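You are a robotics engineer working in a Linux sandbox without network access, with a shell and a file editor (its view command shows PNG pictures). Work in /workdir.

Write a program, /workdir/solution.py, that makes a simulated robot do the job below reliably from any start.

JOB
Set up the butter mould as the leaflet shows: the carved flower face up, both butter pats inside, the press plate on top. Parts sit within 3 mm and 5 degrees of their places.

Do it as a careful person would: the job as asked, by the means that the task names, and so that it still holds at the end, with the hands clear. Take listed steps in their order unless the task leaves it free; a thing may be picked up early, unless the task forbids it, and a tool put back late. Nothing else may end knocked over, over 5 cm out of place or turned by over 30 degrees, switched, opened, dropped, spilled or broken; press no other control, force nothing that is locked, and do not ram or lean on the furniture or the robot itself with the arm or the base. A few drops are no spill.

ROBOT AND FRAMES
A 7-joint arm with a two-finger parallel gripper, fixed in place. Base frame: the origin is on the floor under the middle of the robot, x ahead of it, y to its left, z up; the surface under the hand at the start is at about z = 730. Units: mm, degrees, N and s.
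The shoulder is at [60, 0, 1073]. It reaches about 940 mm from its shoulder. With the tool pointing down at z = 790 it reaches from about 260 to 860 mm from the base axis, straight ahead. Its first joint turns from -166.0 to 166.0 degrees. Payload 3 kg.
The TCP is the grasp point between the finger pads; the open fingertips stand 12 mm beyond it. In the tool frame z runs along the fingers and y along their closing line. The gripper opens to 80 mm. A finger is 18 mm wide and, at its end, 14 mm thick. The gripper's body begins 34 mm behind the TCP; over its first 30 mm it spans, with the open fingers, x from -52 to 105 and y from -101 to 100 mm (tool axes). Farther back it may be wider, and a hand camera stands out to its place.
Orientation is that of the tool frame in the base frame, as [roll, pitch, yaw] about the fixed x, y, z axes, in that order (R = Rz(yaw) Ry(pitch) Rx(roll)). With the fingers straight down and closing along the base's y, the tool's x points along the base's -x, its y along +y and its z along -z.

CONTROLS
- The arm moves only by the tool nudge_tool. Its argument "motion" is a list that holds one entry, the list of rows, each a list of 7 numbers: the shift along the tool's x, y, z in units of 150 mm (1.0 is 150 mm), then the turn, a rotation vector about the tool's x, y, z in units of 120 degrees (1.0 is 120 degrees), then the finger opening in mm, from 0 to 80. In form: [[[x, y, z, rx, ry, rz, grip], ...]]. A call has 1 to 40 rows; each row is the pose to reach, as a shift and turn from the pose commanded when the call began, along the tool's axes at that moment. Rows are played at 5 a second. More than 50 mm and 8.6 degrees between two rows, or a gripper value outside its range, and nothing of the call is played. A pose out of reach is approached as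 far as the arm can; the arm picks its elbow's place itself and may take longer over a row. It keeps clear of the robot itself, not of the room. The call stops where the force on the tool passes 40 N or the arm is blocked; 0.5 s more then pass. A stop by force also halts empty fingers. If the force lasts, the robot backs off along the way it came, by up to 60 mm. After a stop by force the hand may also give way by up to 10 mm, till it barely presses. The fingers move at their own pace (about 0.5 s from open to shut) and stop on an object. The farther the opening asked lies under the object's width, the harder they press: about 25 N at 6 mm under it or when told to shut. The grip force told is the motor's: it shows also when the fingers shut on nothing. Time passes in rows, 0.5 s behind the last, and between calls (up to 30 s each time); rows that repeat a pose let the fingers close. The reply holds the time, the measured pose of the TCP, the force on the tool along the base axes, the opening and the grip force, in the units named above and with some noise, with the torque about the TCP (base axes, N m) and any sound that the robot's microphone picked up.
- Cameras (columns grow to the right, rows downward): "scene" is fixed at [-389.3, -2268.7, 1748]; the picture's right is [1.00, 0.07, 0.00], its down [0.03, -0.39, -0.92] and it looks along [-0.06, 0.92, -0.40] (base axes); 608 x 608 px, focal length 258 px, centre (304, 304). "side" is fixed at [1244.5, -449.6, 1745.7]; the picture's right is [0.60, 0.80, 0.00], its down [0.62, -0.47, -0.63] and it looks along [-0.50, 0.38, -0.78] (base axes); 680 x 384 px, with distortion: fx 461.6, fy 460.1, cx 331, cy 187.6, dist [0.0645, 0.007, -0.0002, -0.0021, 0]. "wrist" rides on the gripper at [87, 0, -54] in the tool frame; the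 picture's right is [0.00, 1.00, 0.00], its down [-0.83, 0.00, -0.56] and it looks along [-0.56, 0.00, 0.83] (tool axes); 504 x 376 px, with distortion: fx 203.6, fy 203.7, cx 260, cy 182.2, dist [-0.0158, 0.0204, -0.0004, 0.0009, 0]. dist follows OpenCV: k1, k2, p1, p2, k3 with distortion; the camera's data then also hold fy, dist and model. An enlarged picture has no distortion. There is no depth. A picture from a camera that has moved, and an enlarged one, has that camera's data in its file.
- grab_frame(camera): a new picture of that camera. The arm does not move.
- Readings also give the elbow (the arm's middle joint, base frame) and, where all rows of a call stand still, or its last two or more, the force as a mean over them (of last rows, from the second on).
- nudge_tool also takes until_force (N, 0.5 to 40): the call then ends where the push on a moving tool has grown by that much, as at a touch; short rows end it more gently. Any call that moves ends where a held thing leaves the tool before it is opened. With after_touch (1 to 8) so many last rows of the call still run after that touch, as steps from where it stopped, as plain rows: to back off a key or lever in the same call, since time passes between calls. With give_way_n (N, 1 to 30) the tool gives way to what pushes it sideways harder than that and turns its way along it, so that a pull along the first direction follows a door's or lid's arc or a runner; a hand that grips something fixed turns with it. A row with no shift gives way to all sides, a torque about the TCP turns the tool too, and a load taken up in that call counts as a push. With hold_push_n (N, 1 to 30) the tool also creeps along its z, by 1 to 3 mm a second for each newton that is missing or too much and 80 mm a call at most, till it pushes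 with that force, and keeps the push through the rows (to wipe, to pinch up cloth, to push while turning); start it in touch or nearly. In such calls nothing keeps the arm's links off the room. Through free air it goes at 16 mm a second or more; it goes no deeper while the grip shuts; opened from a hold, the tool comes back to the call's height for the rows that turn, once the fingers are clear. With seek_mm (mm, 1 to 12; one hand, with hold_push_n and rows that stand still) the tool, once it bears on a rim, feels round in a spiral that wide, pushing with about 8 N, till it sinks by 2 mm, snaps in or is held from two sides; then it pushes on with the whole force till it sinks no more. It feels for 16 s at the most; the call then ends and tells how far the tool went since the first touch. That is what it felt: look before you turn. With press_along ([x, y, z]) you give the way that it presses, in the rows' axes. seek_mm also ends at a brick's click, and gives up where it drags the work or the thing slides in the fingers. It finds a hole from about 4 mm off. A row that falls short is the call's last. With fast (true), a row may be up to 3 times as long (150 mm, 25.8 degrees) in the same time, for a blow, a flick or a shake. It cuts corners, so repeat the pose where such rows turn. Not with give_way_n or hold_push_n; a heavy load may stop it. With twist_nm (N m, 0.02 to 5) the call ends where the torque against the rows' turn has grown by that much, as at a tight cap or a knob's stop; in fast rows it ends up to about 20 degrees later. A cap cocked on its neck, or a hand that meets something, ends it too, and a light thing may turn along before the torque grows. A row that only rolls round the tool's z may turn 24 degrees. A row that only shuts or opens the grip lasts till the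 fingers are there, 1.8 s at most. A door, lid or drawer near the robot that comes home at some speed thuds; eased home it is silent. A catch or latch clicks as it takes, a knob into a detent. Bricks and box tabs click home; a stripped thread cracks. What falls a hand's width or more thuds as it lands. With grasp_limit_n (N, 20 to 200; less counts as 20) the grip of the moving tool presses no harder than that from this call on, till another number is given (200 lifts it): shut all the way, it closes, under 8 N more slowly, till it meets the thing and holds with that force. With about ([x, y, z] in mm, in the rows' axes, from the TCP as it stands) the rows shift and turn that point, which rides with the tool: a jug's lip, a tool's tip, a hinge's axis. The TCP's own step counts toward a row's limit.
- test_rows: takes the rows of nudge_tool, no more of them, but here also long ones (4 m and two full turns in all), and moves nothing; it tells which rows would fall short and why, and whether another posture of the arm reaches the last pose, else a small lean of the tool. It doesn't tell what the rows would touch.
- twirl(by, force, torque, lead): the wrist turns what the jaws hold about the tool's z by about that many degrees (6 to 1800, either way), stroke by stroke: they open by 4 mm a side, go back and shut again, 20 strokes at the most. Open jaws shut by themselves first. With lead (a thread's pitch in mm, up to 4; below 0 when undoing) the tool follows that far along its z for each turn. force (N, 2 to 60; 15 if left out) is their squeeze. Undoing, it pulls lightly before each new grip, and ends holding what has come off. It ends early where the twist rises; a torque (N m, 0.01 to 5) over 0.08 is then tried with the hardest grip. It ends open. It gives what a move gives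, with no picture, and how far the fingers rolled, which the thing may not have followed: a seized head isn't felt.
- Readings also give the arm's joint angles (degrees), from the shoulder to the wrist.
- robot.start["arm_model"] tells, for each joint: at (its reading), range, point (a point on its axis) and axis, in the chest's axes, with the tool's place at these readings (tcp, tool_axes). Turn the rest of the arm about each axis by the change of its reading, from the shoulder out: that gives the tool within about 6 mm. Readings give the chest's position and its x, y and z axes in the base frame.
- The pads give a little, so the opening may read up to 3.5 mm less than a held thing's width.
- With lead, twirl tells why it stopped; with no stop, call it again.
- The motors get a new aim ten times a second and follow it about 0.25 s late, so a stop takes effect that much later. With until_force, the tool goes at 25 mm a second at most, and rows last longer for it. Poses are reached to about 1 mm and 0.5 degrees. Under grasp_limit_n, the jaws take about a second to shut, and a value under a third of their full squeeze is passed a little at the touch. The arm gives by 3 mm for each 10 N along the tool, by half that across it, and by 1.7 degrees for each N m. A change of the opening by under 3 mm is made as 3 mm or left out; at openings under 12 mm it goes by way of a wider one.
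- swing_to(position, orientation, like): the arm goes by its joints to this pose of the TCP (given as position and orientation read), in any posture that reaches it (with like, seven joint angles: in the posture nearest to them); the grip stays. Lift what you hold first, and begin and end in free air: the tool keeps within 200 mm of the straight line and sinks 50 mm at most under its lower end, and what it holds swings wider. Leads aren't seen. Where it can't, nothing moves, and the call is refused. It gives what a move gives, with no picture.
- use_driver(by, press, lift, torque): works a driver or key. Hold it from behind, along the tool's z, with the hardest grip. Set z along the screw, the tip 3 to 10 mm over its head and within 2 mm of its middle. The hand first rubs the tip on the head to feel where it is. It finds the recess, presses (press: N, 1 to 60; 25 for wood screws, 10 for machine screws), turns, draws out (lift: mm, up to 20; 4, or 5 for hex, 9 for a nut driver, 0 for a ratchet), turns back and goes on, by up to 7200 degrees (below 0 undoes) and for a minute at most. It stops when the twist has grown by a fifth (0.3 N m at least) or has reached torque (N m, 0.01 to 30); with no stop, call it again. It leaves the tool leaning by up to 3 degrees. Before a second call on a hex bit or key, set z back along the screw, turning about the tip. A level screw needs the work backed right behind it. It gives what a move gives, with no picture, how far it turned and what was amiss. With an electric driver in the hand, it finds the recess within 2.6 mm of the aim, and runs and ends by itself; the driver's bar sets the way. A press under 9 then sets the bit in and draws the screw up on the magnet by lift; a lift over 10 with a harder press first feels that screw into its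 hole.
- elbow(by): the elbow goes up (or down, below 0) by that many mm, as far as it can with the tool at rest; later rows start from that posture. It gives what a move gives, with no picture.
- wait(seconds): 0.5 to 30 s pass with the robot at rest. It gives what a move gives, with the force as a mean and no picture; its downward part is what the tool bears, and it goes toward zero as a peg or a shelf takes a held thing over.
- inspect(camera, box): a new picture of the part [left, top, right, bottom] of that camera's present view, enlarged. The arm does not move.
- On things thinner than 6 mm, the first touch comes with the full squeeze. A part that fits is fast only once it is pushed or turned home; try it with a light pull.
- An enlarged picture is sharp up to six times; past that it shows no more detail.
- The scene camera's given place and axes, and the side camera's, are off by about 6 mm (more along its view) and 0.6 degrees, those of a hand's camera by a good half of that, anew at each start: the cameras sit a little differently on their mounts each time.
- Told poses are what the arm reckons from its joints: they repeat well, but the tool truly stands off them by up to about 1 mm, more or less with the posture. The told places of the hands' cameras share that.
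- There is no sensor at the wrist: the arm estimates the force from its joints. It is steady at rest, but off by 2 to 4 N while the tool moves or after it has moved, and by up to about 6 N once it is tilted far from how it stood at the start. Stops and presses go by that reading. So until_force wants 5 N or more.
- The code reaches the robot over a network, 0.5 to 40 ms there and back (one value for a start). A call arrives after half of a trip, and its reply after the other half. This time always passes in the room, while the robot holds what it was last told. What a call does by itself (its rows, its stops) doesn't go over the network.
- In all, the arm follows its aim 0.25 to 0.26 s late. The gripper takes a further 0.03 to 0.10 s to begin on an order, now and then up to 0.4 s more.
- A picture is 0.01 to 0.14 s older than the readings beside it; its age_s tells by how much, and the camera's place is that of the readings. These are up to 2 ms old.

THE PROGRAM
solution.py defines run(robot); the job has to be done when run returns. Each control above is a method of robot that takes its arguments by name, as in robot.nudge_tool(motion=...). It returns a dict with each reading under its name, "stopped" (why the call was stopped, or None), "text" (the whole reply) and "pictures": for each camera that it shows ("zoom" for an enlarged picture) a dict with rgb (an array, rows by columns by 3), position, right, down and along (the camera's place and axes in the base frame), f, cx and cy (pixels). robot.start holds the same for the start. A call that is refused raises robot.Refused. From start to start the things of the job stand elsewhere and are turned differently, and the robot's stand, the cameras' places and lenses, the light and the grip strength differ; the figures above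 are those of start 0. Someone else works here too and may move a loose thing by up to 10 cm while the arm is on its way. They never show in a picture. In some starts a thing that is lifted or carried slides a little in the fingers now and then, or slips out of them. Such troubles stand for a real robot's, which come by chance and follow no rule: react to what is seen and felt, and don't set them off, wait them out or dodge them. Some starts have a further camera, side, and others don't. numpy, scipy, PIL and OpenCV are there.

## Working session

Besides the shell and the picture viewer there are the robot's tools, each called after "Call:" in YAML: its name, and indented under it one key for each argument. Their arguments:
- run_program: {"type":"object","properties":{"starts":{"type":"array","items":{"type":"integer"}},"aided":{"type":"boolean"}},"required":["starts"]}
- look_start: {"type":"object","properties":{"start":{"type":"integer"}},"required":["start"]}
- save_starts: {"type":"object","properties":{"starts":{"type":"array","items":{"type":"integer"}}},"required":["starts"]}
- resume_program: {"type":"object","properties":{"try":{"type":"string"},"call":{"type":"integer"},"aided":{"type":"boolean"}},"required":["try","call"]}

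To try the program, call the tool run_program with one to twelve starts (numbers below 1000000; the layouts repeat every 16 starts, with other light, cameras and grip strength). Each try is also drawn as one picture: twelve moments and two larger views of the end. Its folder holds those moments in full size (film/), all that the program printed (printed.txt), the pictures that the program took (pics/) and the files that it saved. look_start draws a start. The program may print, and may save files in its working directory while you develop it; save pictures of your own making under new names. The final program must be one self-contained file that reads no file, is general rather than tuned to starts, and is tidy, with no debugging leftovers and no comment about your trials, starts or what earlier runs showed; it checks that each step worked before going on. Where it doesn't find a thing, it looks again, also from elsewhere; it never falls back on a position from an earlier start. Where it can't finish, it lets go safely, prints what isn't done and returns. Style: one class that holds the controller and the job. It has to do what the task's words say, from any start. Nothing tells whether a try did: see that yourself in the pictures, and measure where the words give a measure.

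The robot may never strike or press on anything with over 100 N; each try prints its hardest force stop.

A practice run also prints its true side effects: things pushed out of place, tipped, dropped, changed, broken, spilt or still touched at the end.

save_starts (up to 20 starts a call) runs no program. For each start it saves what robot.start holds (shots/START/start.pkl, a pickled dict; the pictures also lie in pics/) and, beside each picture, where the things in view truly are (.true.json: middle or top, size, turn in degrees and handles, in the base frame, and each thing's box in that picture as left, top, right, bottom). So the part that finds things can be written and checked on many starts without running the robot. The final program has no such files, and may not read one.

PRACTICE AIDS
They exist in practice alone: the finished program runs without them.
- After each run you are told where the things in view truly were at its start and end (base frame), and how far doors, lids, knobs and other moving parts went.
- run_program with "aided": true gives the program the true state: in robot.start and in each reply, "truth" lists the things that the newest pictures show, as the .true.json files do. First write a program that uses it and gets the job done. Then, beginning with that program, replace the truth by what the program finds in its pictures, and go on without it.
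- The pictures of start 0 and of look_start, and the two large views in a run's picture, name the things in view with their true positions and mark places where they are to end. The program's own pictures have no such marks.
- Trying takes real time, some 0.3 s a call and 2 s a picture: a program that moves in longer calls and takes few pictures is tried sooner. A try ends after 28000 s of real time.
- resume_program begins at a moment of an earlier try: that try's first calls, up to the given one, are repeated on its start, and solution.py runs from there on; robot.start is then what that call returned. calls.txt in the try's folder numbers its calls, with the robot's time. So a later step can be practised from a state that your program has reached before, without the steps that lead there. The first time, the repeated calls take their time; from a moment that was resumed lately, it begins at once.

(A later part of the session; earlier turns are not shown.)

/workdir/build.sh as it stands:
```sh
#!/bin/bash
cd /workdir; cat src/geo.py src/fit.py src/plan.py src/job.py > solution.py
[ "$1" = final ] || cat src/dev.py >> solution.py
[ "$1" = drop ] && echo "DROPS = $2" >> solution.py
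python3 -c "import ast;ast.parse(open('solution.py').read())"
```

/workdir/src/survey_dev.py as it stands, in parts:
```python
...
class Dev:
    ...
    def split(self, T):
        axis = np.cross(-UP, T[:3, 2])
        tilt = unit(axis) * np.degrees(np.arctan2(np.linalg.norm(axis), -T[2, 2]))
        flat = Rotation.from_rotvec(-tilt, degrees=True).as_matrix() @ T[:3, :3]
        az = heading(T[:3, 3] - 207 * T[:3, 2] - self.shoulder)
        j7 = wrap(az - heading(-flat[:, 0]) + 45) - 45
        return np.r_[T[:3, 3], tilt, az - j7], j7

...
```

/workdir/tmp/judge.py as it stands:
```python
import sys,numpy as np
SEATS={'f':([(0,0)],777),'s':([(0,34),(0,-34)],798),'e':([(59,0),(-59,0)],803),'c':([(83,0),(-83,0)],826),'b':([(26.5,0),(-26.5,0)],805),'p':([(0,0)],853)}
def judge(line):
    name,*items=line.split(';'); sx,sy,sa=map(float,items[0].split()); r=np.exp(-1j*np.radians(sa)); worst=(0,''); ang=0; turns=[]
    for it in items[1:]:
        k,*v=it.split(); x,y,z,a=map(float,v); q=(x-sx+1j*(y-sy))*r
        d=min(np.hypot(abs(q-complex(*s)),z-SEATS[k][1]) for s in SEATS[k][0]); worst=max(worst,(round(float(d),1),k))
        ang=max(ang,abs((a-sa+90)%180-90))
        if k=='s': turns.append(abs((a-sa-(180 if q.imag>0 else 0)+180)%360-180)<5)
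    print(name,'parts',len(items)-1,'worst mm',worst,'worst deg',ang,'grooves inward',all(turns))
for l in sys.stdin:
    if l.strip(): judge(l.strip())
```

Call:
run_program:
  starts: [5017,7001,7003,7014,7004,7005,7006,7008]

```text
start 5017: the program ran to its end; ended at 42 s after 31 calls; force stops 0; side effects: none; picture: runs/050_start5017/film.png
truly, at the start (base frame, mm): carved flower plate middle [755.0, -185.0, 747.0], turned 91.0 degrees; grooved side board middle [687.0, 295.0, 780.0], turned -90.0 degrees; dark end board middle [585.0, 358.0, 775.0], turned -90.0 degrees; red clamp middle [485.0, -112.0, 756.0], turned -5.0 degrees; butter pat middle [573.0, -136.0, 761.0], turned 94.0 degrees; grooved side board middle [743.0, 295.0, 780.0], turned -90.0 degrees; dark end board middle [585.0, 302.0, 775.0], turned -90.0 degrees; red clamp middle [600.0, -310.0, 766.0], turned -90.0 degrees; butter pat middle [655.0, -180.0, 761.0], turned -90.0 degrees; knobbed press plate middle [780.0, -338.0, 767.0], turned 150.0 degrees; checked napkin middle [572.0, 597.0, 752.0], its own corners [[527.0, 673.0, 746.0], [492.0, 543.0, 730.0], [648.0, 492.0, 730.0], [659.0, 626.0, 730.0]], 29% lying open
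truly, at the end (base frame, mm): carved flower plate middle [755.0, -185.0, 747.0], turned 91.0 degrees; grooved side board middle [687.0, 295.0, 780.0], turned -90.0 degrees; dark end board middle [585.0, 358.0, 775.0], turned -90.0 degrees; red clamp middle [485.0, -112.0, 756.0], turned -5.0 degrees; butter pat middle [573.0, -136.0, 761.0], turned 94.0 degrees; grooved side board middle [743.0, 295.0, 780.0], turned -90.0 degrees; dark end board middle [585.0, 302.0, 775.0], turned -90.0 degrees; red clamp middle [600.0, -310.0, 766.0], turned -90.0 degrees; butter pat middle [655.0, -180.0, 761.0], turned -90.0 degrees; knobbed press plate middle [780.0, -338.0, 767.0], turned 150.0 degrees; butter mould sole middle [650.0, 40.0, 758.0], turned -90.0 degrees; blue work board middle [660.0, 40.0, 743.0], turned -90.0 degrees; butter mould leaflet middle [926.0, 24.0, 863.0], turned -91.0 degrees
board [ 715.  380. -132.] 0.12 tcp [316. 352. 989.]
board [ 735.  345. -102.] 0.17 tcp [ 643.  339. 1050.]
board [655.  40. -90.] 0.31 tcp [ 400.    0. 1110.]
board [655.  40. -90.] 0.37 tcp [ 572.   34. 1050.]
sole [650.7  39.5 739.5 -90. ] board 0.89

start 7001: the program ran to its end; ended at 35 s after 26 calls; force stops 0; side effects: none; picture: runs/050_start7001/film.png
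truly, at the start (base frame, mm): carved flower plate middle [755.0, -185.0, 747.0], turned 91.0 degrees; grooved side board middle [687.0, 295.0, 780.0], turned -90.0 degrees; dark end board middle [585.0, 358.0, 775.0], turned -90.0 degrees; red clamp middle [485.0, -112.0, 756.0], turned -5.0 degrees; butter pat middle [573.0, -136.0, 761.0], turned 94.0 degrees; grooved side board middle [743.0, 295.0, 780.0], turned -90.0 degrees; dark end board middle [585.0, 302.0, 775.0], turned -90.0 degrees; red clamp middle [600.0, -310.0, 766.0], turned -90.0 degrees; butter pat middle [655.0, -180.0, 761.0], turned -90.0 degrees; knobbed press plate middle [780.0, -338.0, 767.0], turned 150.0 degrees; butter mould sole middle [650.0, 40.0, 758.0], turned -90.0 degrees; blue work board middle [660.0, 40.0, 743.0], turned -90.0 degrees
truly, at the end (base frame, mm): carved flower plate middle [755.0, -185.0, 747.0], turned 91.0 degrees; grooved side board middle [687.0, 295.0, 780.0], turned -90.0 degrees; dark end board middle [585.0, 358.0, 775.0], turned -90.0 degrees; red clamp middle [485.0, -112.0, 756.0], turned -5.0 degrees; butter pat middle [573.0, -136.0, 761.0], turned 94.0 degrees; grooved side board middle [743.0, 295.0, 780.0], turned -90.0 degrees; dark end board middle [585.0, 302.0, 775.0], turned -90.0 degrees; red clamp middle [600.0, -310.0, 766.0], turned -90.0 degrees; butter pat middle [655.0, -180.0, 761.0], turned -90.0 degrees; knobbed press plate middle [780.0, -338.0, 767.0], turned 150.0 degrees; butter mould sole middle [650.0, 40.0, 758.0], turned -90.0 degrees; blue work board middle [660.0, 40.0, 743.0], turned -90.0 degrees; butter mould leaflet middle [926.0, 24.0, 863.0], turned -91.0 degrees
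board [650.  40. -90.] 0.29 tcp [ 454.   99. 1000.]
board [650.  40. -90.] 0.3 tcp [ 399.    0. 1110.]
board [655.  40. -90.] 0.37 tcp [ 568.   33. 1049.]
sole [650.   40.5 739.8 -90.1] board 0.85

start 7003: the program ran to its end; ended at 38 s after 27 calls; force stops 0; side effects: none; picture: runs/050_start7003/film.png
truly, at the start (base frame, mm): carved flower plate middle [669.0, 515.0, 747.0], turned -55.0 degrees; grooved side board middle [313.0, 730.0, 780.0], turned -45.0 degrees; dark end board middle [196.0, 702.0, 775.0], turned -45.0 degrees; red clamp middle [581.0, 239.0, 761.0], turned 145.0 degrees; butter pat middle [537.0, 307.0, 761.0], turned -157.0 degrees; grooved side board middle [352.0, 769.0, 780.0], turned -45.0 degrees; dark end board middle [235.0, 663.0, 775.0], turned -45.0 degrees; red clamp middle [703.0, 213.0, 761.0], turned 172.0 degrees; butter pat middle [590.0, 375.0, 761.0], turned 121.0 degrees; knobbed press plate middle [781.0, 291.0, 766.0], turned -70.0 degrees; butter mould sole middle [467.0, 523.0, 758.0], turned -45.0 degrees; blue work board middle [474.0, 530.0, 743.0], turned -45.0 degrees
truly, at the end (base frame, mm): carved flower plate middle [669.0, 515.0, 747.0], turned -55.0 degrees; grooved side board middle [313.0, 730.0, 780.0], turned -45.0 degrees; dark end board middle [196.0, 702.0, 775.0], turned -45.0 degrees; red clamp middle [581.0, 239.0, 761.0], turned 145.0 degrees; butter pat middle [537.0, 307.0, 761.0], turned -157.0 degrees; grooved side board middle [352.0, 769.0, 780.0], turned -45.0 degrees; dark end board middle [235.0, 663.0, 775.0], turned -45.0 degrees; red clamp middle [703.0, 213.0, 761.0], turned 172.0 degrees; butter pat middle [590.0, 375.0, 761.0], turned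 121.0 degrees; knobbed press plate middle [781.0, 291.0, 766.0], turned -70.0 degrees; butter mould sole middle [467.0, 523.0, 758.0], turned -45.0 degrees; blue work board middle [474.0, 530.0, 743.0], turned -45.0 degrees; butter mould leaflet middle [682.0, 710.0, 863.0], turned -45.0 degrees
board [470. 535. -45.] 0.33 tcp [ 368.  414. 1077.]
board [470. 530. -45.] 0.2 tcp [ 400.   -0. 1110.]
board [470. 535. -45.] 0.39 tcp [ 419.  465. 1050.]
sole [466.8 523.  740.2 -44.8] board 0.84

start 7014: the program ran to its end; ended at 35 s after 26 calls; force stops 0; side effects: none; picture: runs/050_start7014/film.png
truly, at the start (base frame, mm): carved flower plate middle [728.0, -14.0, 747.0], turned 89.0 degrees; grooved side board middle [687.0, 445.0, 780.0], turned -90.0 degrees; dark end board middle [585.0, 508.0, 775.0], turned -90.0 degrees; red clamp middle [535.0, -107.0, 761.0], turned 117.0 degrees; butter pat middle [568.0, -20.0, 761.0], turned 11.0 degrees; grooved side board middle [743.0, 445.0, 780.0], turned -90.0 degrees; dark end board middle [585.0, 452.0, 775.0], turned -90.0 degrees; red clamp middle [620.0, -142.0, 766.0], turned -2.0 degrees; butter pat middle [655.0, -30.0, 761.0], turned -90.0 degrees; knobbed press plate middle [713.0, -195.0, 767.0], turned 61.0 degrees; butter mould sole middle [650.0, 190.0, 758.0], turned -90.0 degrees; blue work board middle [660.0, 190.0, 743.0], turned -90.0 degrees
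truly, at the end (base frame, mm): carved flower plate middle [728.0, -14.0, 747.0], turned 89.0 degrees; grooved side board middle [687.0, 445.0, 780.0], turned -90.0 degrees; dark end board middle [585.0, 508.0, 775.0], turned -90.0 degrees; red clamp middle [535.0, -107.0, 761.0], turned 117.0 degrees; butter pat middle [568.0, -20.0, 761.0], turned 11.0 degrees; grooved side board middle [743.0, 445.0, 780.0], turned -90.0 degrees; dark end board middle [585.0, 452.0, 775.0], turned -90.0 degrees; red clamp middle [620.0, -142.0, 766.0], turned -2.0 degrees; butter pat middle [655.0, -30.0, 761.0], turned -90.0 degrees; knobbed press plate middle [713.0, -195.0, 767.0], turned 61.0 degrees; butter mould sole middle [650.0, 190.0, 758.0], turned -90.0 degrees; blue work board middle [660.0, 190.0, 743.0], turned -90.0 degrees; butter mould leaflet middle [933.0, 94.0, 863.0], turned -92.0 degrees
board [660. 185. -90.] 0.26 tcp [ 454.  172. 1033.]
board [660. 185. -90.] 0.26 tcp [ 400.    0. 1110.]
board [660. 185. -90.] 0.34 tcp [ 581.  160. 1049.]
sole [651.2 189.4 739.3 -90.1] board 0.9

start 7004: the program ran to its end; ended at 34 s after 26 calls; force stops 0; side effects: none; picture: runs/050_start7004/film.png
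truly, at the start (base frame, mm): carved flower plate middle [735.0, -109.0, 747.0], turned -104.0 degrees; grooved side board middle [687.0, 345.0, 780.0], turned -90.0 degrees; dark end board middle [585.0, 408.0, 775.0], turned -90.0 degrees; red clamp middle [477.0, -129.0, 756.0], turned 148.0 degrees; butter pat middle [570.0, -130.0, 761.0], turned -90.0 degrees; grooved side board middle [743.0, 345.0, 780.0], turned -90.0 degrees; dark end board middle [585.0, 352.0, 775.0], turned -90.0 degrees; red clamp middle [552.0, -290.0, 756.0], turned -106.0 degrees; butter pat middle [655.0, -130.0, 761.0], turned -90.0 degrees; knobbed press plate middle [789.0, -282.0, 767.0], turned -115.0 degrees; butter mould sole middle [650.0, 90.0, 758.0], turned -90.0 degrees; blue work board middle [660.0, 90.0, 743.0], turned -90.0 degrees
truly, at the end (base frame, mm): carved flower plate middle [735.0, -109.0, 747.0], turned -104.0 degrees; grooved side board middle [687.0, 345.0, 780.0], turned -90.0 degrees; dark end board middle [585.0, 408.0, 775.0], turned -90.0 degrees; red clamp middle [477.0, -129.0, 756.0], turned 148.0 degrees; butter pat middle [570.0, -130.0, 761.0], turned -90.0 degrees; grooved side board middle [743.0, 345.0, 780.0], turned -90.0 degrees; dark end board middle [585.0, 352.0, 775.0], turned -90.0 degrees; red clamp middle [552.0, -290.0, 756.0], turned -106.0 degrees; butter pat middle [655.0, -130.0, 761.0], turned -90.0 degrees; knobbed press plate middle [789.0, -282.0, 767.0], turned -115.0 degrees; butter mould sole middle [650.0, 90.0, 758.0], turned -90.0 degrees; blue work board middle [660.0, 90.0, 743.0], turned -90.0 degrees; butter mould leaflet middle [938.0, 60.0, 863.0], turned -90.0 degrees
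board [655.  85. -90.] 0.34 tcp [ 478.  -22. 1077.]
board [650.  85. -90.] 0.31 tcp [ 400.    0. 1110.]
board [655.  85. -90.] 0.38 tcp [ 568.   74. 1049.]
sole [650.1  89.2 739.7 -89.9] board 0.93

start 7005: the program ran to its end; ended at 37 s after 28 calls; force stops 0; side effects: none; picture: runs/050_start7005/film.png
truly, at the start (base frame, mm): carved flower plate middle [667.0, -92.0, 747.0], turned 160.0 degrees; grooved side board middle [687.0, 345.0, 780.0], turned -90.0 degrees; dark end board middle [585.0, 408.0, 775.0], turned -90.0 degrees; red clamp middle [508.0, -104.0, 756.0], turned 178.0 degrees; butter pat middle [570.0, -130.0, 761.0], turned -90.0 degrees; grooved side board middle [743.0, 345.0, 780.0], turned -90.0 degrees; dark end board middle [585.0, 352.0, 775.0], turned -90.0 degrees; red clamp middle [609.0, -284.0, 761.0], turned -113.0 degrees; butter pat middle [665.0, -206.0, 761.0], turned -167.0 degrees; knobbed press plate middle [813.0, -289.0, 765.0], turned 167.0 degrees
truly, at the end (base frame, mm): carved flower plate middle [667.0, -92.0, 747.0], turned 160.0 degrees; grooved side board middle [687.0, 345.0, 780.0], turned -90.0 degrees; dark end board middle [585.0, 408.0, 775.0], turned -90.0 degrees; red clamp middle [508.0, -104.0, 756.0], turned 178.0 degrees; butter pat middle [570.0, -130.0, 761.0], turned -90.0 degrees; grooved side board middle [743.0, 345.0, 780.0], turned -90.0 degrees; dark end board middle [585.0, 352.0, 775.0], turned -90.0 degrees; red clamp middle [609.0, -284.0, 761.0], turned -113.0 degrees; butter pat middle [665.0, -206.0, 761.0], turned -167.0 degrees; knobbed press plate middle [813.0, -289.0, 765.0], turned 167.0 degrees; butter mould sole middle [650.0,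 90.0, 758.0], turned -90.0 degrees; blue work board middle [660.0, 90.0, 743.0], turned -90.0 degrees; butter mould leaflet middle [936.0, 76.0, 863.0], turned -90.0 degrees
board [655.  90. -90.] 0.26 tcp [ 414. -230. 1047.]
board [655.  90. -90.] 0.29 tcp [ 400.    0. 1110.]
board [660.  85. -90.] 0.38 tcp [ 573.   78. 1050.]
sole [650.9  89.  739.9 -90. ] board 0.91

start 7006: the program ran to its end; ended at 44 s after 30 calls; force stops 0; side effects: none; picture: runs/050_start7006/film.png
truly, at the start (base frame, mm): carved flower plate middle [511.0, 657.0, 747.0], turned 138.0 degrees; grooved side board middle [242.0, 801.0, 780.0], turned -45.0 degrees; dark end board middle [125.0, 773.0, 775.0], turned -45.0 degrees; red clamp middle [573.0, 347.0, 766.0], turned -45.0 degrees; butter pat middle [466.0, 352.0, 761.0], turned 144.0 degrees; grooved side board middle [281.0, 840.0, 780.0], turned -45.0 degrees; dark end board middle [164.0, 733.0, 775.0], turned -45.0 degrees; red clamp middle [608.0, 311.0, 766.0], turned -45.0 degrees; butter pat middle [535.0, 465.0, 761.0], turned -70.0 degrees; knobbed press plate middle [764.0, 432.0, 767.0], turned -159.0 degrees
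truly, at the end (base frame, mm): carved flower plate middle [511.0, 657.0, 747.0], turned 138.0 degrees; grooved side board middle [242.0, 801.0, 780.0], turned -45.0 degrees; dark end board middle [125.0, 773.0, 775.0], turned -45.0 degrees; red clamp middle [573.0, 347.0, 766.0], turned -45.0 degrees; butter pat middle [466.0, 352.0, 761.0], turned 144.0 degrees; grooved side board middle [281.0, 840.0, 780.0], turned -45.0 degrees; dark end board middle [164.0, 733.0, 775.0], turned -45.0 degrees; red clamp middle [608.0, 311.0, 766.0], turned -45.0 degrees; butter pat middle [535.0, 465.0, 761.0], turned -70.0 degrees; knobbed press plate middle [764.0, 432.0, 767.0], turned -159.0 degrees; butter mould sole middle [396.0, 594.0, 758.0], turned -45.0 degrees; blue work board middle [403.0, 601.0, 743.0], turned -45.0 degrees; butter mould leaflet middle [604.0, 771.0, 863.0], turned -45.0 degrees
board [385. 600. -45.] 0.18 tcp [ -40.  376. 1029.]
board [395. 595. -45.] 0.18 tcp [ 4.00e+02 -1.00e+00  1.11e+03]
board [405. 595. -45.] 0.36 tcp [ 354.  523. 1048.]
sole [396.6 593.8 739.7 -44.9] board 0.8

start 7008: the program ran to its end; ended at 39 s after 29 calls; force stops 0; side effects: none; picture: runs/050_start7008/film.png
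truly, at the start (base frame, mm): carved flower plate middle [855.0, -140.0, 747.0], turned 170.0 degrees; grooved side board middle [787.0, 295.0, 780.0], turned -90.0 degrees; dark end board middle [685.0, 358.0, 775.0], turned -90.0 degrees; red clamp middle [591.0, -194.0, 756.0], turned 22.0 degrees; butter pat middle [663.0, -246.0, 761.0], turned -107.0 degrees; grooved side board middle [843.0, 295.0, 780.0], turned -90.0 degrees; dark end board middle [685.0, 302.0, 775.0], turned -90.0 degrees; red clamp middle [669.0, -343.0, 761.0], turned -132.0 degrees; butter pat middle [750.0, -144.0, 761.0], turned -141.0 degrees; knobbed press plate middle [824.0, -301.0, 767.0], turned -14.0 degrees
truly, at the end (base frame, mm): carved flower plate middle [855.0, -140.0, 747.0], turned 170.0 degrees; grooved side board middle [787.0, 295.0, 780.0], turned -90.0 degrees; dark end board middle [685.0, 358.0, 775.0], turned -90.0 degrees; red clamp middle [591.0, -194.0, 756.0], turned 22.0 degrees; butter pat middle [663.0, -246.0, 761.0], turned -107.0 degrees; grooved side board middle [843.0, 295.0, 780.0], turned -90.0 degrees; dark end board middle [685.0, 302.0, 775.0], turned -90.0 degrees; red clamp middle [669.0, -343.0, 761.0], turned -132.0 degrees; butter pat middle [750.0, -144.0, 761.0], turned -141.0 degrees; knobbed press plate middle [824.0, -301.0, 767.0], turned -14.0 degrees; butter mould sole middle [750.0, 40.0, 758.0], turned -90.0 degrees; blue work board middle [760.0, 40.0, 743.0], turned -90.0 degrees; butter mould leaflet middle [1034.0, 20.0, 863.0], turned -90.0 degrees
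board [765.  45. -90.] 0.22 tcp [ 410.  258. 1012.]
board [765.  35. -90.] 0.26 tcp [ 400.   -0. 1109.]
board [760.  30. -90.] 0.35 tcp [ 682.   31. 1049.]
sole [750.3  41.4 739.6 -90. ] board 0.84
```

```bash
cd /workdir && cp -r src old/src_050 && ./build.sh final && wc -l solution.py && awk 'length>120' solution.py | wc -l && python3 tmp/unused.py; tail -5 solution.py
```

```text
1918 solution.py
0
unused ['run', '__init__']
attrs []
                print(f"Setback: {setback}.")


def run(robot):
    ButterMould(robot).work()
```

Call:
run_program:
  starts: [5017,6000,6001,6002,6003,6004,6005,6006]

```text
start 5017: the program ran to its end; ended at 836 s after 486 calls; force stops 0; side effects: none; picture: runs/051_start5017/film.png
truly, at the start (base frame, mm): carved flower plate middle [755.0, -185.0, 747.0], turned 91.0 degrees; grooved side board middle [687.0, 295.0, 780.0], turned -90.0 degrees; dark end board middle [585.0, 358.0, 775.0], turned -90.0 degrees; red clamp middle [485.0, -112.0, 756.0], turned -5.0 degrees; butter pat middle [573.0, -136.0, 761.0], turned 94.0 degrees; grooved side board middle [743.0, 295.0, 780.0], turned -90.0 degrees; dark end board middle [585.0, 302.0, 775.0], turned -90.0 degrees; red clamp middle [600.0, -310.0, 766.0], turned -90.0 degrees; butter pat middle [655.0, -180.0, 761.0], turned -90.0 degrees; knobbed press plate middle [780.0, -338.0, 767.0], turned 150.0 degrees; checked napkin middle [572.0, 597.0, 752.0], its own corners [[527.0, 673.0, 746.0], [492.0, 543.0, 730.0], [648.0, 492.0, 730.0], [659.0, 626.0, 730.0]], 29% lying open
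truly, at the end (base frame, mm): carved flower plate middle [650.0, 40.0, 777.0], turned -90.0 degrees; grooved side board middle [616.0, 40.0, 798.0], turned -90.0 degrees; dark end board middle [649.0, 100.0, 803.0], turned -90.0 degrees; red clamp middle [650.0, -42.0, 826.0], turned 90.0 degrees; butter pat middle [650.0, 15.0, 805.0], turned 90.0 degrees; grooved side board middle [684.0, 41.0, 798.0], turned 90.0 degrees; dark end board middle [649.0, -19.0, 803.0], turned -90.0 degrees; red clamp middle [650.0, 124.0, 826.0], turned -90.0 degrees; butter pat middle [650.0, 67.0, 805.0], turned -90.0 degrees; knobbed press plate middle [650.0, 39.0, 853.0], turned -90.0 degrees; butter mould sole middle [650.0, 40.0, 758.0], turned -90.0 degrees; blue work board middle [660.0, 40.0, 743.0], turned -90.0 degrees; butter mould leaflet middle [926.0, 24.0, 863.0], turned -91.0 degrees
Setback: the butter pat is no longer where it was.
The butter mould is set up.

start 6000: the program ran to its end; ended at 826 s after 478 calls; force stops 0; side effects: none; picture: runs/051_start6000/film.png
truly, at the start (base frame, mm): carved flower plate middle [855.0, -140.0, 747.0], turned 170.0 degrees; grooved side board middle [787.0, 295.0, 780.0], turned -90.0 degrees; dark end board middle [685.0, 358.0, 775.0], turned -90.0 degrees; red clamp middle [591.0, -194.0, 756.0], turned 22.0 degrees; butter pat middle [663.0, -246.0, 761.0], turned -107.0 degrees; grooved side board middle [843.0, 295.0, 780.0], turned -90.0 degrees; dark end board middle [685.0, 302.0, 775.0], turned -90.0 degrees; red clamp middle [669.0, -343.0, 761.0], turned -132.0 degrees; butter pat middle [750.0, -144.0, 761.0], turned -141.0 degrees; knobbed press plate middle [824.0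, -301.0, 767.0], turned -14.0 degrees; butter mould sole middle [750.0, 40.0, 758.0], turned -90.0 degrees; blue work board middle [760.0, 40.0, 743.0], turned -90.0 degrees
truly, at the end (base frame, mm): carved flower plate middle [750.0, 41.0, 777.0], turned -90.0 degrees; grooved side board middle [715.0, 41.0, 798.0], turned -90.0 degrees; dark end board middle [749.0, 100.0, 803.0], turned -90.0 degrees; red clamp middle [749.0, 125.0, 826.0], turned 90.0 degrees; butter pat middle [750.0, 16.0, 805.0], turned -90.0 degrees; grooved side board middle [784.0, 42.0, 798.0], turned 90.0 degrees; dark end board middle [749.0, -18.0, 803.0], turned -90.0 degrees; red clamp middle [750.0, -41.0, 826.0], turned -90.0 degrees; butter pat middle [750.0, 67.0, 805.0], turned -89.0 degrees; knobbed press plate middle [749.0, 41.0, 853.0], turned 90.0 degrees; butter mould sole middle [750.0, 41.0, 758.0], turned -90.0 degrees; blue work board middle [760.0, 40.0, 743.0], turned -90.0 degrees; butter mould leaflet middle [1034.0, 20.0, 863.0], turned -90.0 degrees
Setback: the butter pat does not sit in its place.
The butter mould is set up.

start 6001: the program ran to its end; ended at 872 s after 486 calls; force stops 0; side effects: none; picture: runs/051_start6001/film.png
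truly, at the start (base frame, mm): carved flower plate middle [647.0, 470.0, 747.0], turned -45.0 degrees; grooved side board middle [277.0, 765.0, 780.0], turned -45.0 degrees; dark end board middle [161.0, 738.0, 775.0], turned -45.0 degrees; red clamp middle [527.0, 257.0, 761.0], turned -111.0 degrees; butter pat middle [513.0, 377.0, 761.0], turned 130.0 degrees; grooved side board middle [317.0, 805.0, 780.0], turned -45.0 degrees; dark end board middle [200.0, 698.0, 775.0], turned -45.0 degrees; red clamp middle [717.0, 297.0, 761.0], turned 119.0 degrees; butter pat middle [558.0, 441.0, 761.0], turned -109.0 degrees; knobbed press plate middle [783.0, 399.0, 767.0], turned 167.0 degrees
truly, at the end (base frame, mm): carved flower plate middle [431.0, 559.0, 777.0], turned 135.0 degrees; grooved side board middle [406.0, 535.0, 798.0], turned -45.0 degrees; dark end board middle [388.0, 601.0, 803.0], turned -45.0 degrees; red clamp middle [371.0, 618.0, 826.0], turned -45.0 degrees; butter pat middle [412.0, 578.0, 805.0], turned 135.0 degrees; grooved side board middle [455.0, 583.0, 798.0], turned 135.0 degrees; dark end board middle [472.0, 517.0, 803.0], turned -45.0 degrees; red clamp middle [489.0, 501.0, 826.0], turned 135.0 degrees; butter pat middle [448.0, 540.0, 805.0], turned -45.0 degrees; knobbed press plate middle [430.0, 560.0, 853.0], turned 135.0 degrees; butter mould sole middle [431.0, 559.0, 758.0], turned -45.0 degrees; blue work board middle [438.0, 566.0, 743.0], turned -45.0 degrees; butter mould leaflet middle [656.0, 734.0, 863.0], turned -46.0 degrees
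Setback: the butter pat slipped out of the fingers.
Setback: the press plate does not sit in its place.
The butter mould is set up.

start 6002: the program ran to its end; ended at 815 s after 470 calls; force stops 0; side effects: none; picture: runs/051_start6002/film.png
truly, at the start (base frame, mm): carved flower plate middle [747.0, -197.0, 747.0], turned -19.0 degrees; grooved side board middle [687.0, 295.0, 780.0], turned -90.0 degrees; dark end board middle [585.0, 358.0, 775.0], turned -90.0 degrees; red clamp middle [600.0, -260.0, 766.0], turned -90.0 degrees; butter pat middle [527.0, -194.0, 761.0], turned 51.0 degrees; grooved side board middle [743.0, 295.0, 780.0], turned -90.0 degrees; dark end board middle [585.0, 302.0, 775.0], turned -90.0 degrees; red clamp middle [549.0, -352.0, 761.0], turned -10.0 degrees; butter pat middle [617.0, -164.0, 761.0], turned 17.0 degrees; knobbed press plate middle [730.0, -290.0, 767.0], turned 0.0 degrees; butter mould sole middle [650.0, 40.0, 758.0], turned -90.0 degrees; blue work board middle [660.0, 40.0, 743.0], turned -90.0 degrees
truly, at the end (base frame, mm): grooved side board middle [684.0, 41.0, 798.0], turned 90.0 degrees; dark end board middle [649.0, 100.0, 803.0], turned -90.0 degrees; red clamp middle [650.0, 124.0, 826.0], turned -90.0 degrees; butter pat middle [650.0, 67.0, 805.0], turned 90.0 degrees; grooved side board middle [615.0, 40.0, 798.0], turned -90.0 degrees; dark end board middle [649.0, -19.0, 803.0], turned -90.0 degrees; red clamp middle [649.0, -42.0, 826.0], turned 91.0 degrees; knobbed press plate middle [649.0, 39.0, 853.0], turned 90.0 degrees; butter mould sole middle [650.0, 40.0, 758.0], turned -90.0 degrees; blue work board middle [660.0, 40.0, 743.0], turned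 -90.0 degrees; butter mould leaflet middle [931.0, 11.0, 863.0], turned -92.0 degrees
Setback: the press plate is no longer where it was.
The butter mould is set up.

start 6003: the program ran to its end; ended at 775 s after 444 calls; force stops 0; side effects: none; picture: runs/051_start6003/film.png
truly, at the start (base frame, mm): carved flower plate middle [682.0, 435.0, 747.0], turned -45.0 degrees; grooved side board middle [313.0, 730.0, 780.0], turned -45.0 degrees; dark end board middle [196.0, 702.0, 775.0], turned -45.0 degrees; red clamp middle [588.0, 320.0, 766.0], turned 40.0 degrees; butter pat middle [498.0, 266.0, 751.0], turned -145.0 degrees; grooved side board middle [352.0, 769.0, 780.0], turned -45.0 degrees; dark end board middle [235.0, 663.0, 775.0], turned -45.0 degrees; red clamp middle [679.0, 240.0, 766.0], turned -45.0 degrees; butter pat middle [626.0, 371.0, 761.0], turned -45.0 degrees; knobbed press plate middle [817.0, 378.0, 767.0], turned -49.0 degrees; butter mould sole middle [467.0, 523.0, 758.0], turned -45.0 degrees; blue work board middle [474.0, 530.0, 743.0], turned -45.0 degrees
truly, at the end (base frame, mm): carved flower plate middle [468.0, 522.0, 777.0], turned 135.0 degrees; grooved side board middle [443.0, 499.0, 798.0], turned -45.0 degrees; dark end board middle [424.0, 565.0, 803.0], turned -45.0 degrees; red clamp middle [525.0, 465.0, 826.0], turned 135.0 degrees; butter pat middle [447.0, 543.0, 805.0], turned -45.0 degrees; grooved side board middle [491.0, 548.0, 798.0], turned 135.0 degrees; dark end board middle [509.0, 481.0, 803.0], turned -45.0 degrees; red clamp middle [408.0, 582.0, 826.0], turned -45.0 degrees; butter pat middle [485.0, 505.0, 805.0], turned -45.0 degrees; knobbed press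 plate middle [467.0, 524.0, 853.0], turned -45.0 degrees; butter mould sole middle [467.0, 523.0, 758.0], turned -45.0 degrees; blue work board middle [474.0, 530.0, 743.0], turned -45.0 degrees; butter mould leaflet middle [651.0, 713.0, 863.0], turned -44.0 degrees
The butter mould is set up.

start 6004: the program ran to its end; ended at 787 s after 441 calls; force stops 0; side effects: none; picture: runs/051_start6004/film.png
truly, at the start (base frame, mm): carved flower plate middle [850.0, -62.0, 747.0], turned 87.0 degrees; grooved side board middle [787.0, 395.0, 780.0], turned -90.0 degrees; dark end board middle [685.0, 458.0, 775.0], turned -90.0 degrees; red clamp middle [577.0, -64.0, 761.0], turned 129.0 degrees; butter pat middle [686.0, -130.0, 761.0], turned 83.0 degrees; grooved side board middle [843.0, 395.0, 780.0], turned -90.0 degrees; dark end board middle [685.0, 402.0, 775.0], turned -90.0 degrees; red clamp middle [681.0, -249.0, 761.0], turned -167.0 degrees; butter pat middle [755.0, -80.0, 761.0], turned -90.0 degrees; knobbed press plate middle [862.0, -220.0, 767.0], turned -82.0 degrees
truly, at the end (base frame, mm): carved flower plate middle [750.0, 140.0, 777.0], turned 90.0 degrees; grooved side board middle [784.0, 140.0, 798.0], turned 90.0 degrees; dark end board middle [749.0, 200.0, 803.0], turned -90.0 degrees; red clamp middle [750.0, 224.0, 826.0], turned 90.0 degrees; butter pat middle [749.0, 114.0, 805.0], turned 90.0 degrees; grooved side board middle [716.0, 140.0, 798.0], turned -90.0 degrees; dark end board middle [749.0, 81.0, 803.0], turned -90.0 degrees; red clamp middle [750.0, 58.0, 826.0], turned -90.0 degrees; butter pat middle [749.0, 167.0, 805.0], turned -90.0 degrees; knobbed press plate middle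 [750.0, 139.0, 853.0], turned -90.0 degrees; butter mould sole middle [750.0, 140.0, 758.0], turned -90.0 degrees; blue work board middle [760.0, 140.0, 743.0], turned -90.0 degrees; butter mould leaflet middle [1023.0, 146.0, 863.0], turned -91.0 degrees
The butter mould is set up.

start 6005: the program ran to its end; ended at 982 s after 562 calls; force stops 0; side effects: none; picture: runs/051_start6005/film.png
truly, at the start (base frame, mm): carved flower plate middle [768.0, -222.0, 747.0], turned 93.0 degrees; grooved side board middle [687.0, 245.0, 780.0], turned -90.0 degrees; dark end board middle [585.0, 308.0, 775.0], turned -90.0 degrees; red clamp middle [567.0, -263.0, 766.0], turned -150.0 degrees; butter pat middle [470.0, -206.0, 751.0], turned -161.0 degrees; grooved side board middle [743.0, 245.0, 780.0], turned -90.0 degrees; dark end board middle [585.0, 252.0, 775.0], turned -90.0 degrees; red clamp middle [648.0, -298.0, 766.0], turned -32.0 degrees; butter pat middle [646.0, -188.0, 761.0], turned -4.0 degrees; knobbed press plate middle [787.0, -364.0, 767.0], turned 15.0 degrees; checked napkin middle [572.0, 547.0, 752.0], its own corners [[527.0, 623.0, 746.0], [492.0, 493.0, 730.0], [648.0, 442.0, 730.0], [659.0, 576.0, 730.0]], 29% lying open
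truly, at the end (base frame, mm): carved flower plate middle [651.0, -10.0, 777.0], turned -90.0 degrees; grooved side board middle [684.0, -10.0, 798.0], turned 90.0 degrees; dark end board middle [650.0, 50.0, 803.0], turned -90.0 degrees; red clamp middle [650.0, -92.0, 826.0], turned -90.0 degrees; butter pat middle [649.0, -35.0, 805.0], turned -90.0 degrees; grooved side board middle [616.0, -9.0, 798.0], turned -90.0 degrees; dark end board middle [650.0, -69.0, 803.0], turned -90.0 degrees; red clamp middle [651.0, 74.0, 826.0], turned -90.0 degrees; butter pat middle [650.0, 17.0, 805.0], turned 90.0 degrees; knobbed press plate middle [649.0, -11.0, 853.0], turned 90.0 degrees; butter mould sole middle [651.0, -10.0, 758.0], turned -90.0 degrees; blue work board middle [660.0, -10.0, 743.0], turned -90.0 degrees; butter mould leaflet middle [930.0, -43.0, 863.0], turned -92.0 degrees
truly, parts that move: pink tartlet box right lid wing turns from 90 (shut) to 0 (open) degrees: 0 at the start, 0 to 0 on the way, 0 at the end
Setback: the butter pat slipped out of the fingers.
Setback: the butter pat slipped out of the fingers.
The butter mould is set up.

start 6006: the program ran to its end; ended at 784 s after 462 calls; force stops 0; side effects: none; picture: runs/051_start6006/film.png
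truly, at the start (base frame, mm): carved flower plate middle [728.0, -14.0, 747.0], turned 89.0 degrees; grooved side board middle [687.0, 445.0, 780.0], turned -90.0 degrees; dark end board middle [585.0, 508.0, 775.0], turned -90.0 degrees; red clamp middle [535.0, -107.0, 761.0], turned 117.0 degrees; butter pat middle [568.0, -20.0, 761.0], turned 11.0 degrees; grooved side board middle [743.0, 445.0, 780.0], turned -90.0 degrees; dark end board middle [585.0, 452.0, 775.0], turned -90.0 degrees; red clamp middle [620.0, -142.0, 766.0], turned -2.0 degrees; butter pat middle [655.0, -30.0, 761.0], turned -90.0 degrees; knobbed press plate middle [713.0, -195.0, 767.0], turned 61.0 degrees
truly, at the end (base frame, mm): carved flower plate middle [650.0, 191.0, 777.0], turned 90.0 degrees; grooved side board middle [616.0, 190.0, 798.0], turned -90.0 degrees; dark end board middle [649.0, 250.0, 803.0], turned -90.0 degrees; red clamp middle [649.0, 274.0, 826.0], turned 90.0 degrees; butter pat middle [649.0, 217.0, 805.0], turned 90.0 degrees; grooved side board middle [684.0, 191.0, 798.0], turned 90.0 degrees; dark end board middle [649.0, 132.0, 803.0], turned -90.0 degrees; red clamp middle [650.0, 108.0, 826.0], turned 90.0 degrees; butter pat middle [649.0, 162.0, 805.0], turned -90.0 degrees; knobbed press plate middle [648.0, 190.0, 853.0], turned 90.0 degrees; butter mould sole middle [650.0, 190.0, 758.0], turned -90.0 degrees; blue work board middle [660.0, 190.0, 743.0], turned -90.0 degrees; butter mould leaflet middle [933.0, 94.0, 863.0], turned -92.0 degrees
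Setback: the butter pat does not sit in its place.
The butter mould is set up.
```

```bash
cd /workdir && cmp solution.py runs/051_start6000/solution.py && echo same-file && python3 tmp/judge.py <<'E'
5017;650 40 -90;f 650 40 777 -90;s 616 40 798 -90;e 649 100 803 -90;c 650 -42 826 90;b 650 15 805 90;s 684 41 798 90;e 649 -19 803 -90;c 650 124 826 -90;b 650 67 805 -90;p 650 39 853 -90
6000;750 41 -90;f 750 41 777 -90;s 715 41 798 -90;e 749 100 803 -90;c 749 125 826 90;b 750 16 805 -90;s 784 42 798 90;e 749 -18 803 -90;c 750 -41 826 -90;b 750 67 805 -89;p 749 41 853 90
6001;431 559 -45;f 431 559 777 135;s 406 535 798 -45;e 388 601 803 -45;c 371 618 826 -45;b 412 578 805 135;s 455 583 798 135;e 472 517 803 -45;c 489 501 826 135;b 448 540 805 -45;p 430 560 853 135
6002;650 40 -90;s 684 41 798 90;e 649 100 803 -90;c 650 124 826 -90;b 650 67 805 90;s 615 40 798 -90;e 649 -19 803 -90;c 649 -42 826 91;p 649 39 853 90
6003;467 523 -45;f 468 522 777 135;s 443 499 798 -45;e 424 565 803 -45;c 525 465 826 135;b 447 543 805 -45;s 491 548 798 135;e 509 481 803 -45;c 408 582 826 -45;b 485 505 805 -45;p 467 524 853 -45
6004;750 140 -90;f 750 140 777 90;s 784 140 798 90;e 749 200 803 -90;c 750 224 826 90;b 749 114 805 90;s 716 140 798 -90;e 749 81 803 -90;c 750 58 826 -90;b 749 167 805 -90;p 750 139 853 -90
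6005;651 -10 -90;f 651 -10 777 -90;s 684 -10 798 90;e 650 50 803 -90;c 650 -92 826 -90;b 649 -35 805 -90;s 616 -9 798 -90;e 650 -69 803 -90;c 651 74 826 -90;b 650 17 805 90;p 649 -11 853 90
6006;650 190 -90;f 650 191 777 90;s 616 190 798 -90;e 649 250 803 -90;c 649 274 826 90;b 649 217 805 90;s 684 191 798 90;e 649 132 803 -90;c 650 108 826 90;b 649 162 805 -90;p 648 190 853 90
E
cat > tmp/sheet.py <<'E'
import glob,cv2,sys,numpy as np
f=sorted(glob.glob(f'/workdir/runs/{sys.argv[1]}/pics/*_zoom.png'),key=lambda x:int(x.split('/')[-1].split('_')[0]))
f=[f[int(i)] for i in sys.argv[2:]]
ims=[cv2.putText(cv2.resize(cv2.imread(x),(256,192)),x.split('/')[-1][:3],(4,18),0,0.6,(0,255,255),2) for x in f]
ims+=[ims[0]*0]*(-len(ims)%5)
cv2.imwrite('/workdir/tmp/a.png',np.vstack([np.hstack(ims[i:i+5]) for i in range(0,len(ims),5)]))
E
python3 tmp/sheet.py 051_start6002 24 25 26 27 28 $(seq -36 -22) -5 -3 -1
```

```text
same-file
5017 parts 10 worst mm (1.5, 'b') worst deg 0 grooves inward True
6000 parts 10 worst mm (1.5, 'b') worst deg 1.0 grooves inward True
6001 parts 10 worst mm (1.8, 'b') worst deg 0 grooves inward True
6002 parts 8 worst mm (1.4, 'p') worst deg 1.0 grooves inward True
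6003 parts 10 worst mm (1.8, 'b') worst deg 0 grooves inward True
6004 parts 10 worst mm (1.4, 'e') worst deg 0 grooves inward True
6005 parts 10 worst mm (2.5, 'b') worst deg 0 grooves inward True
6006 parts 10 worst mm (2.0, 'p') worst deg 0 grooves inward True
```

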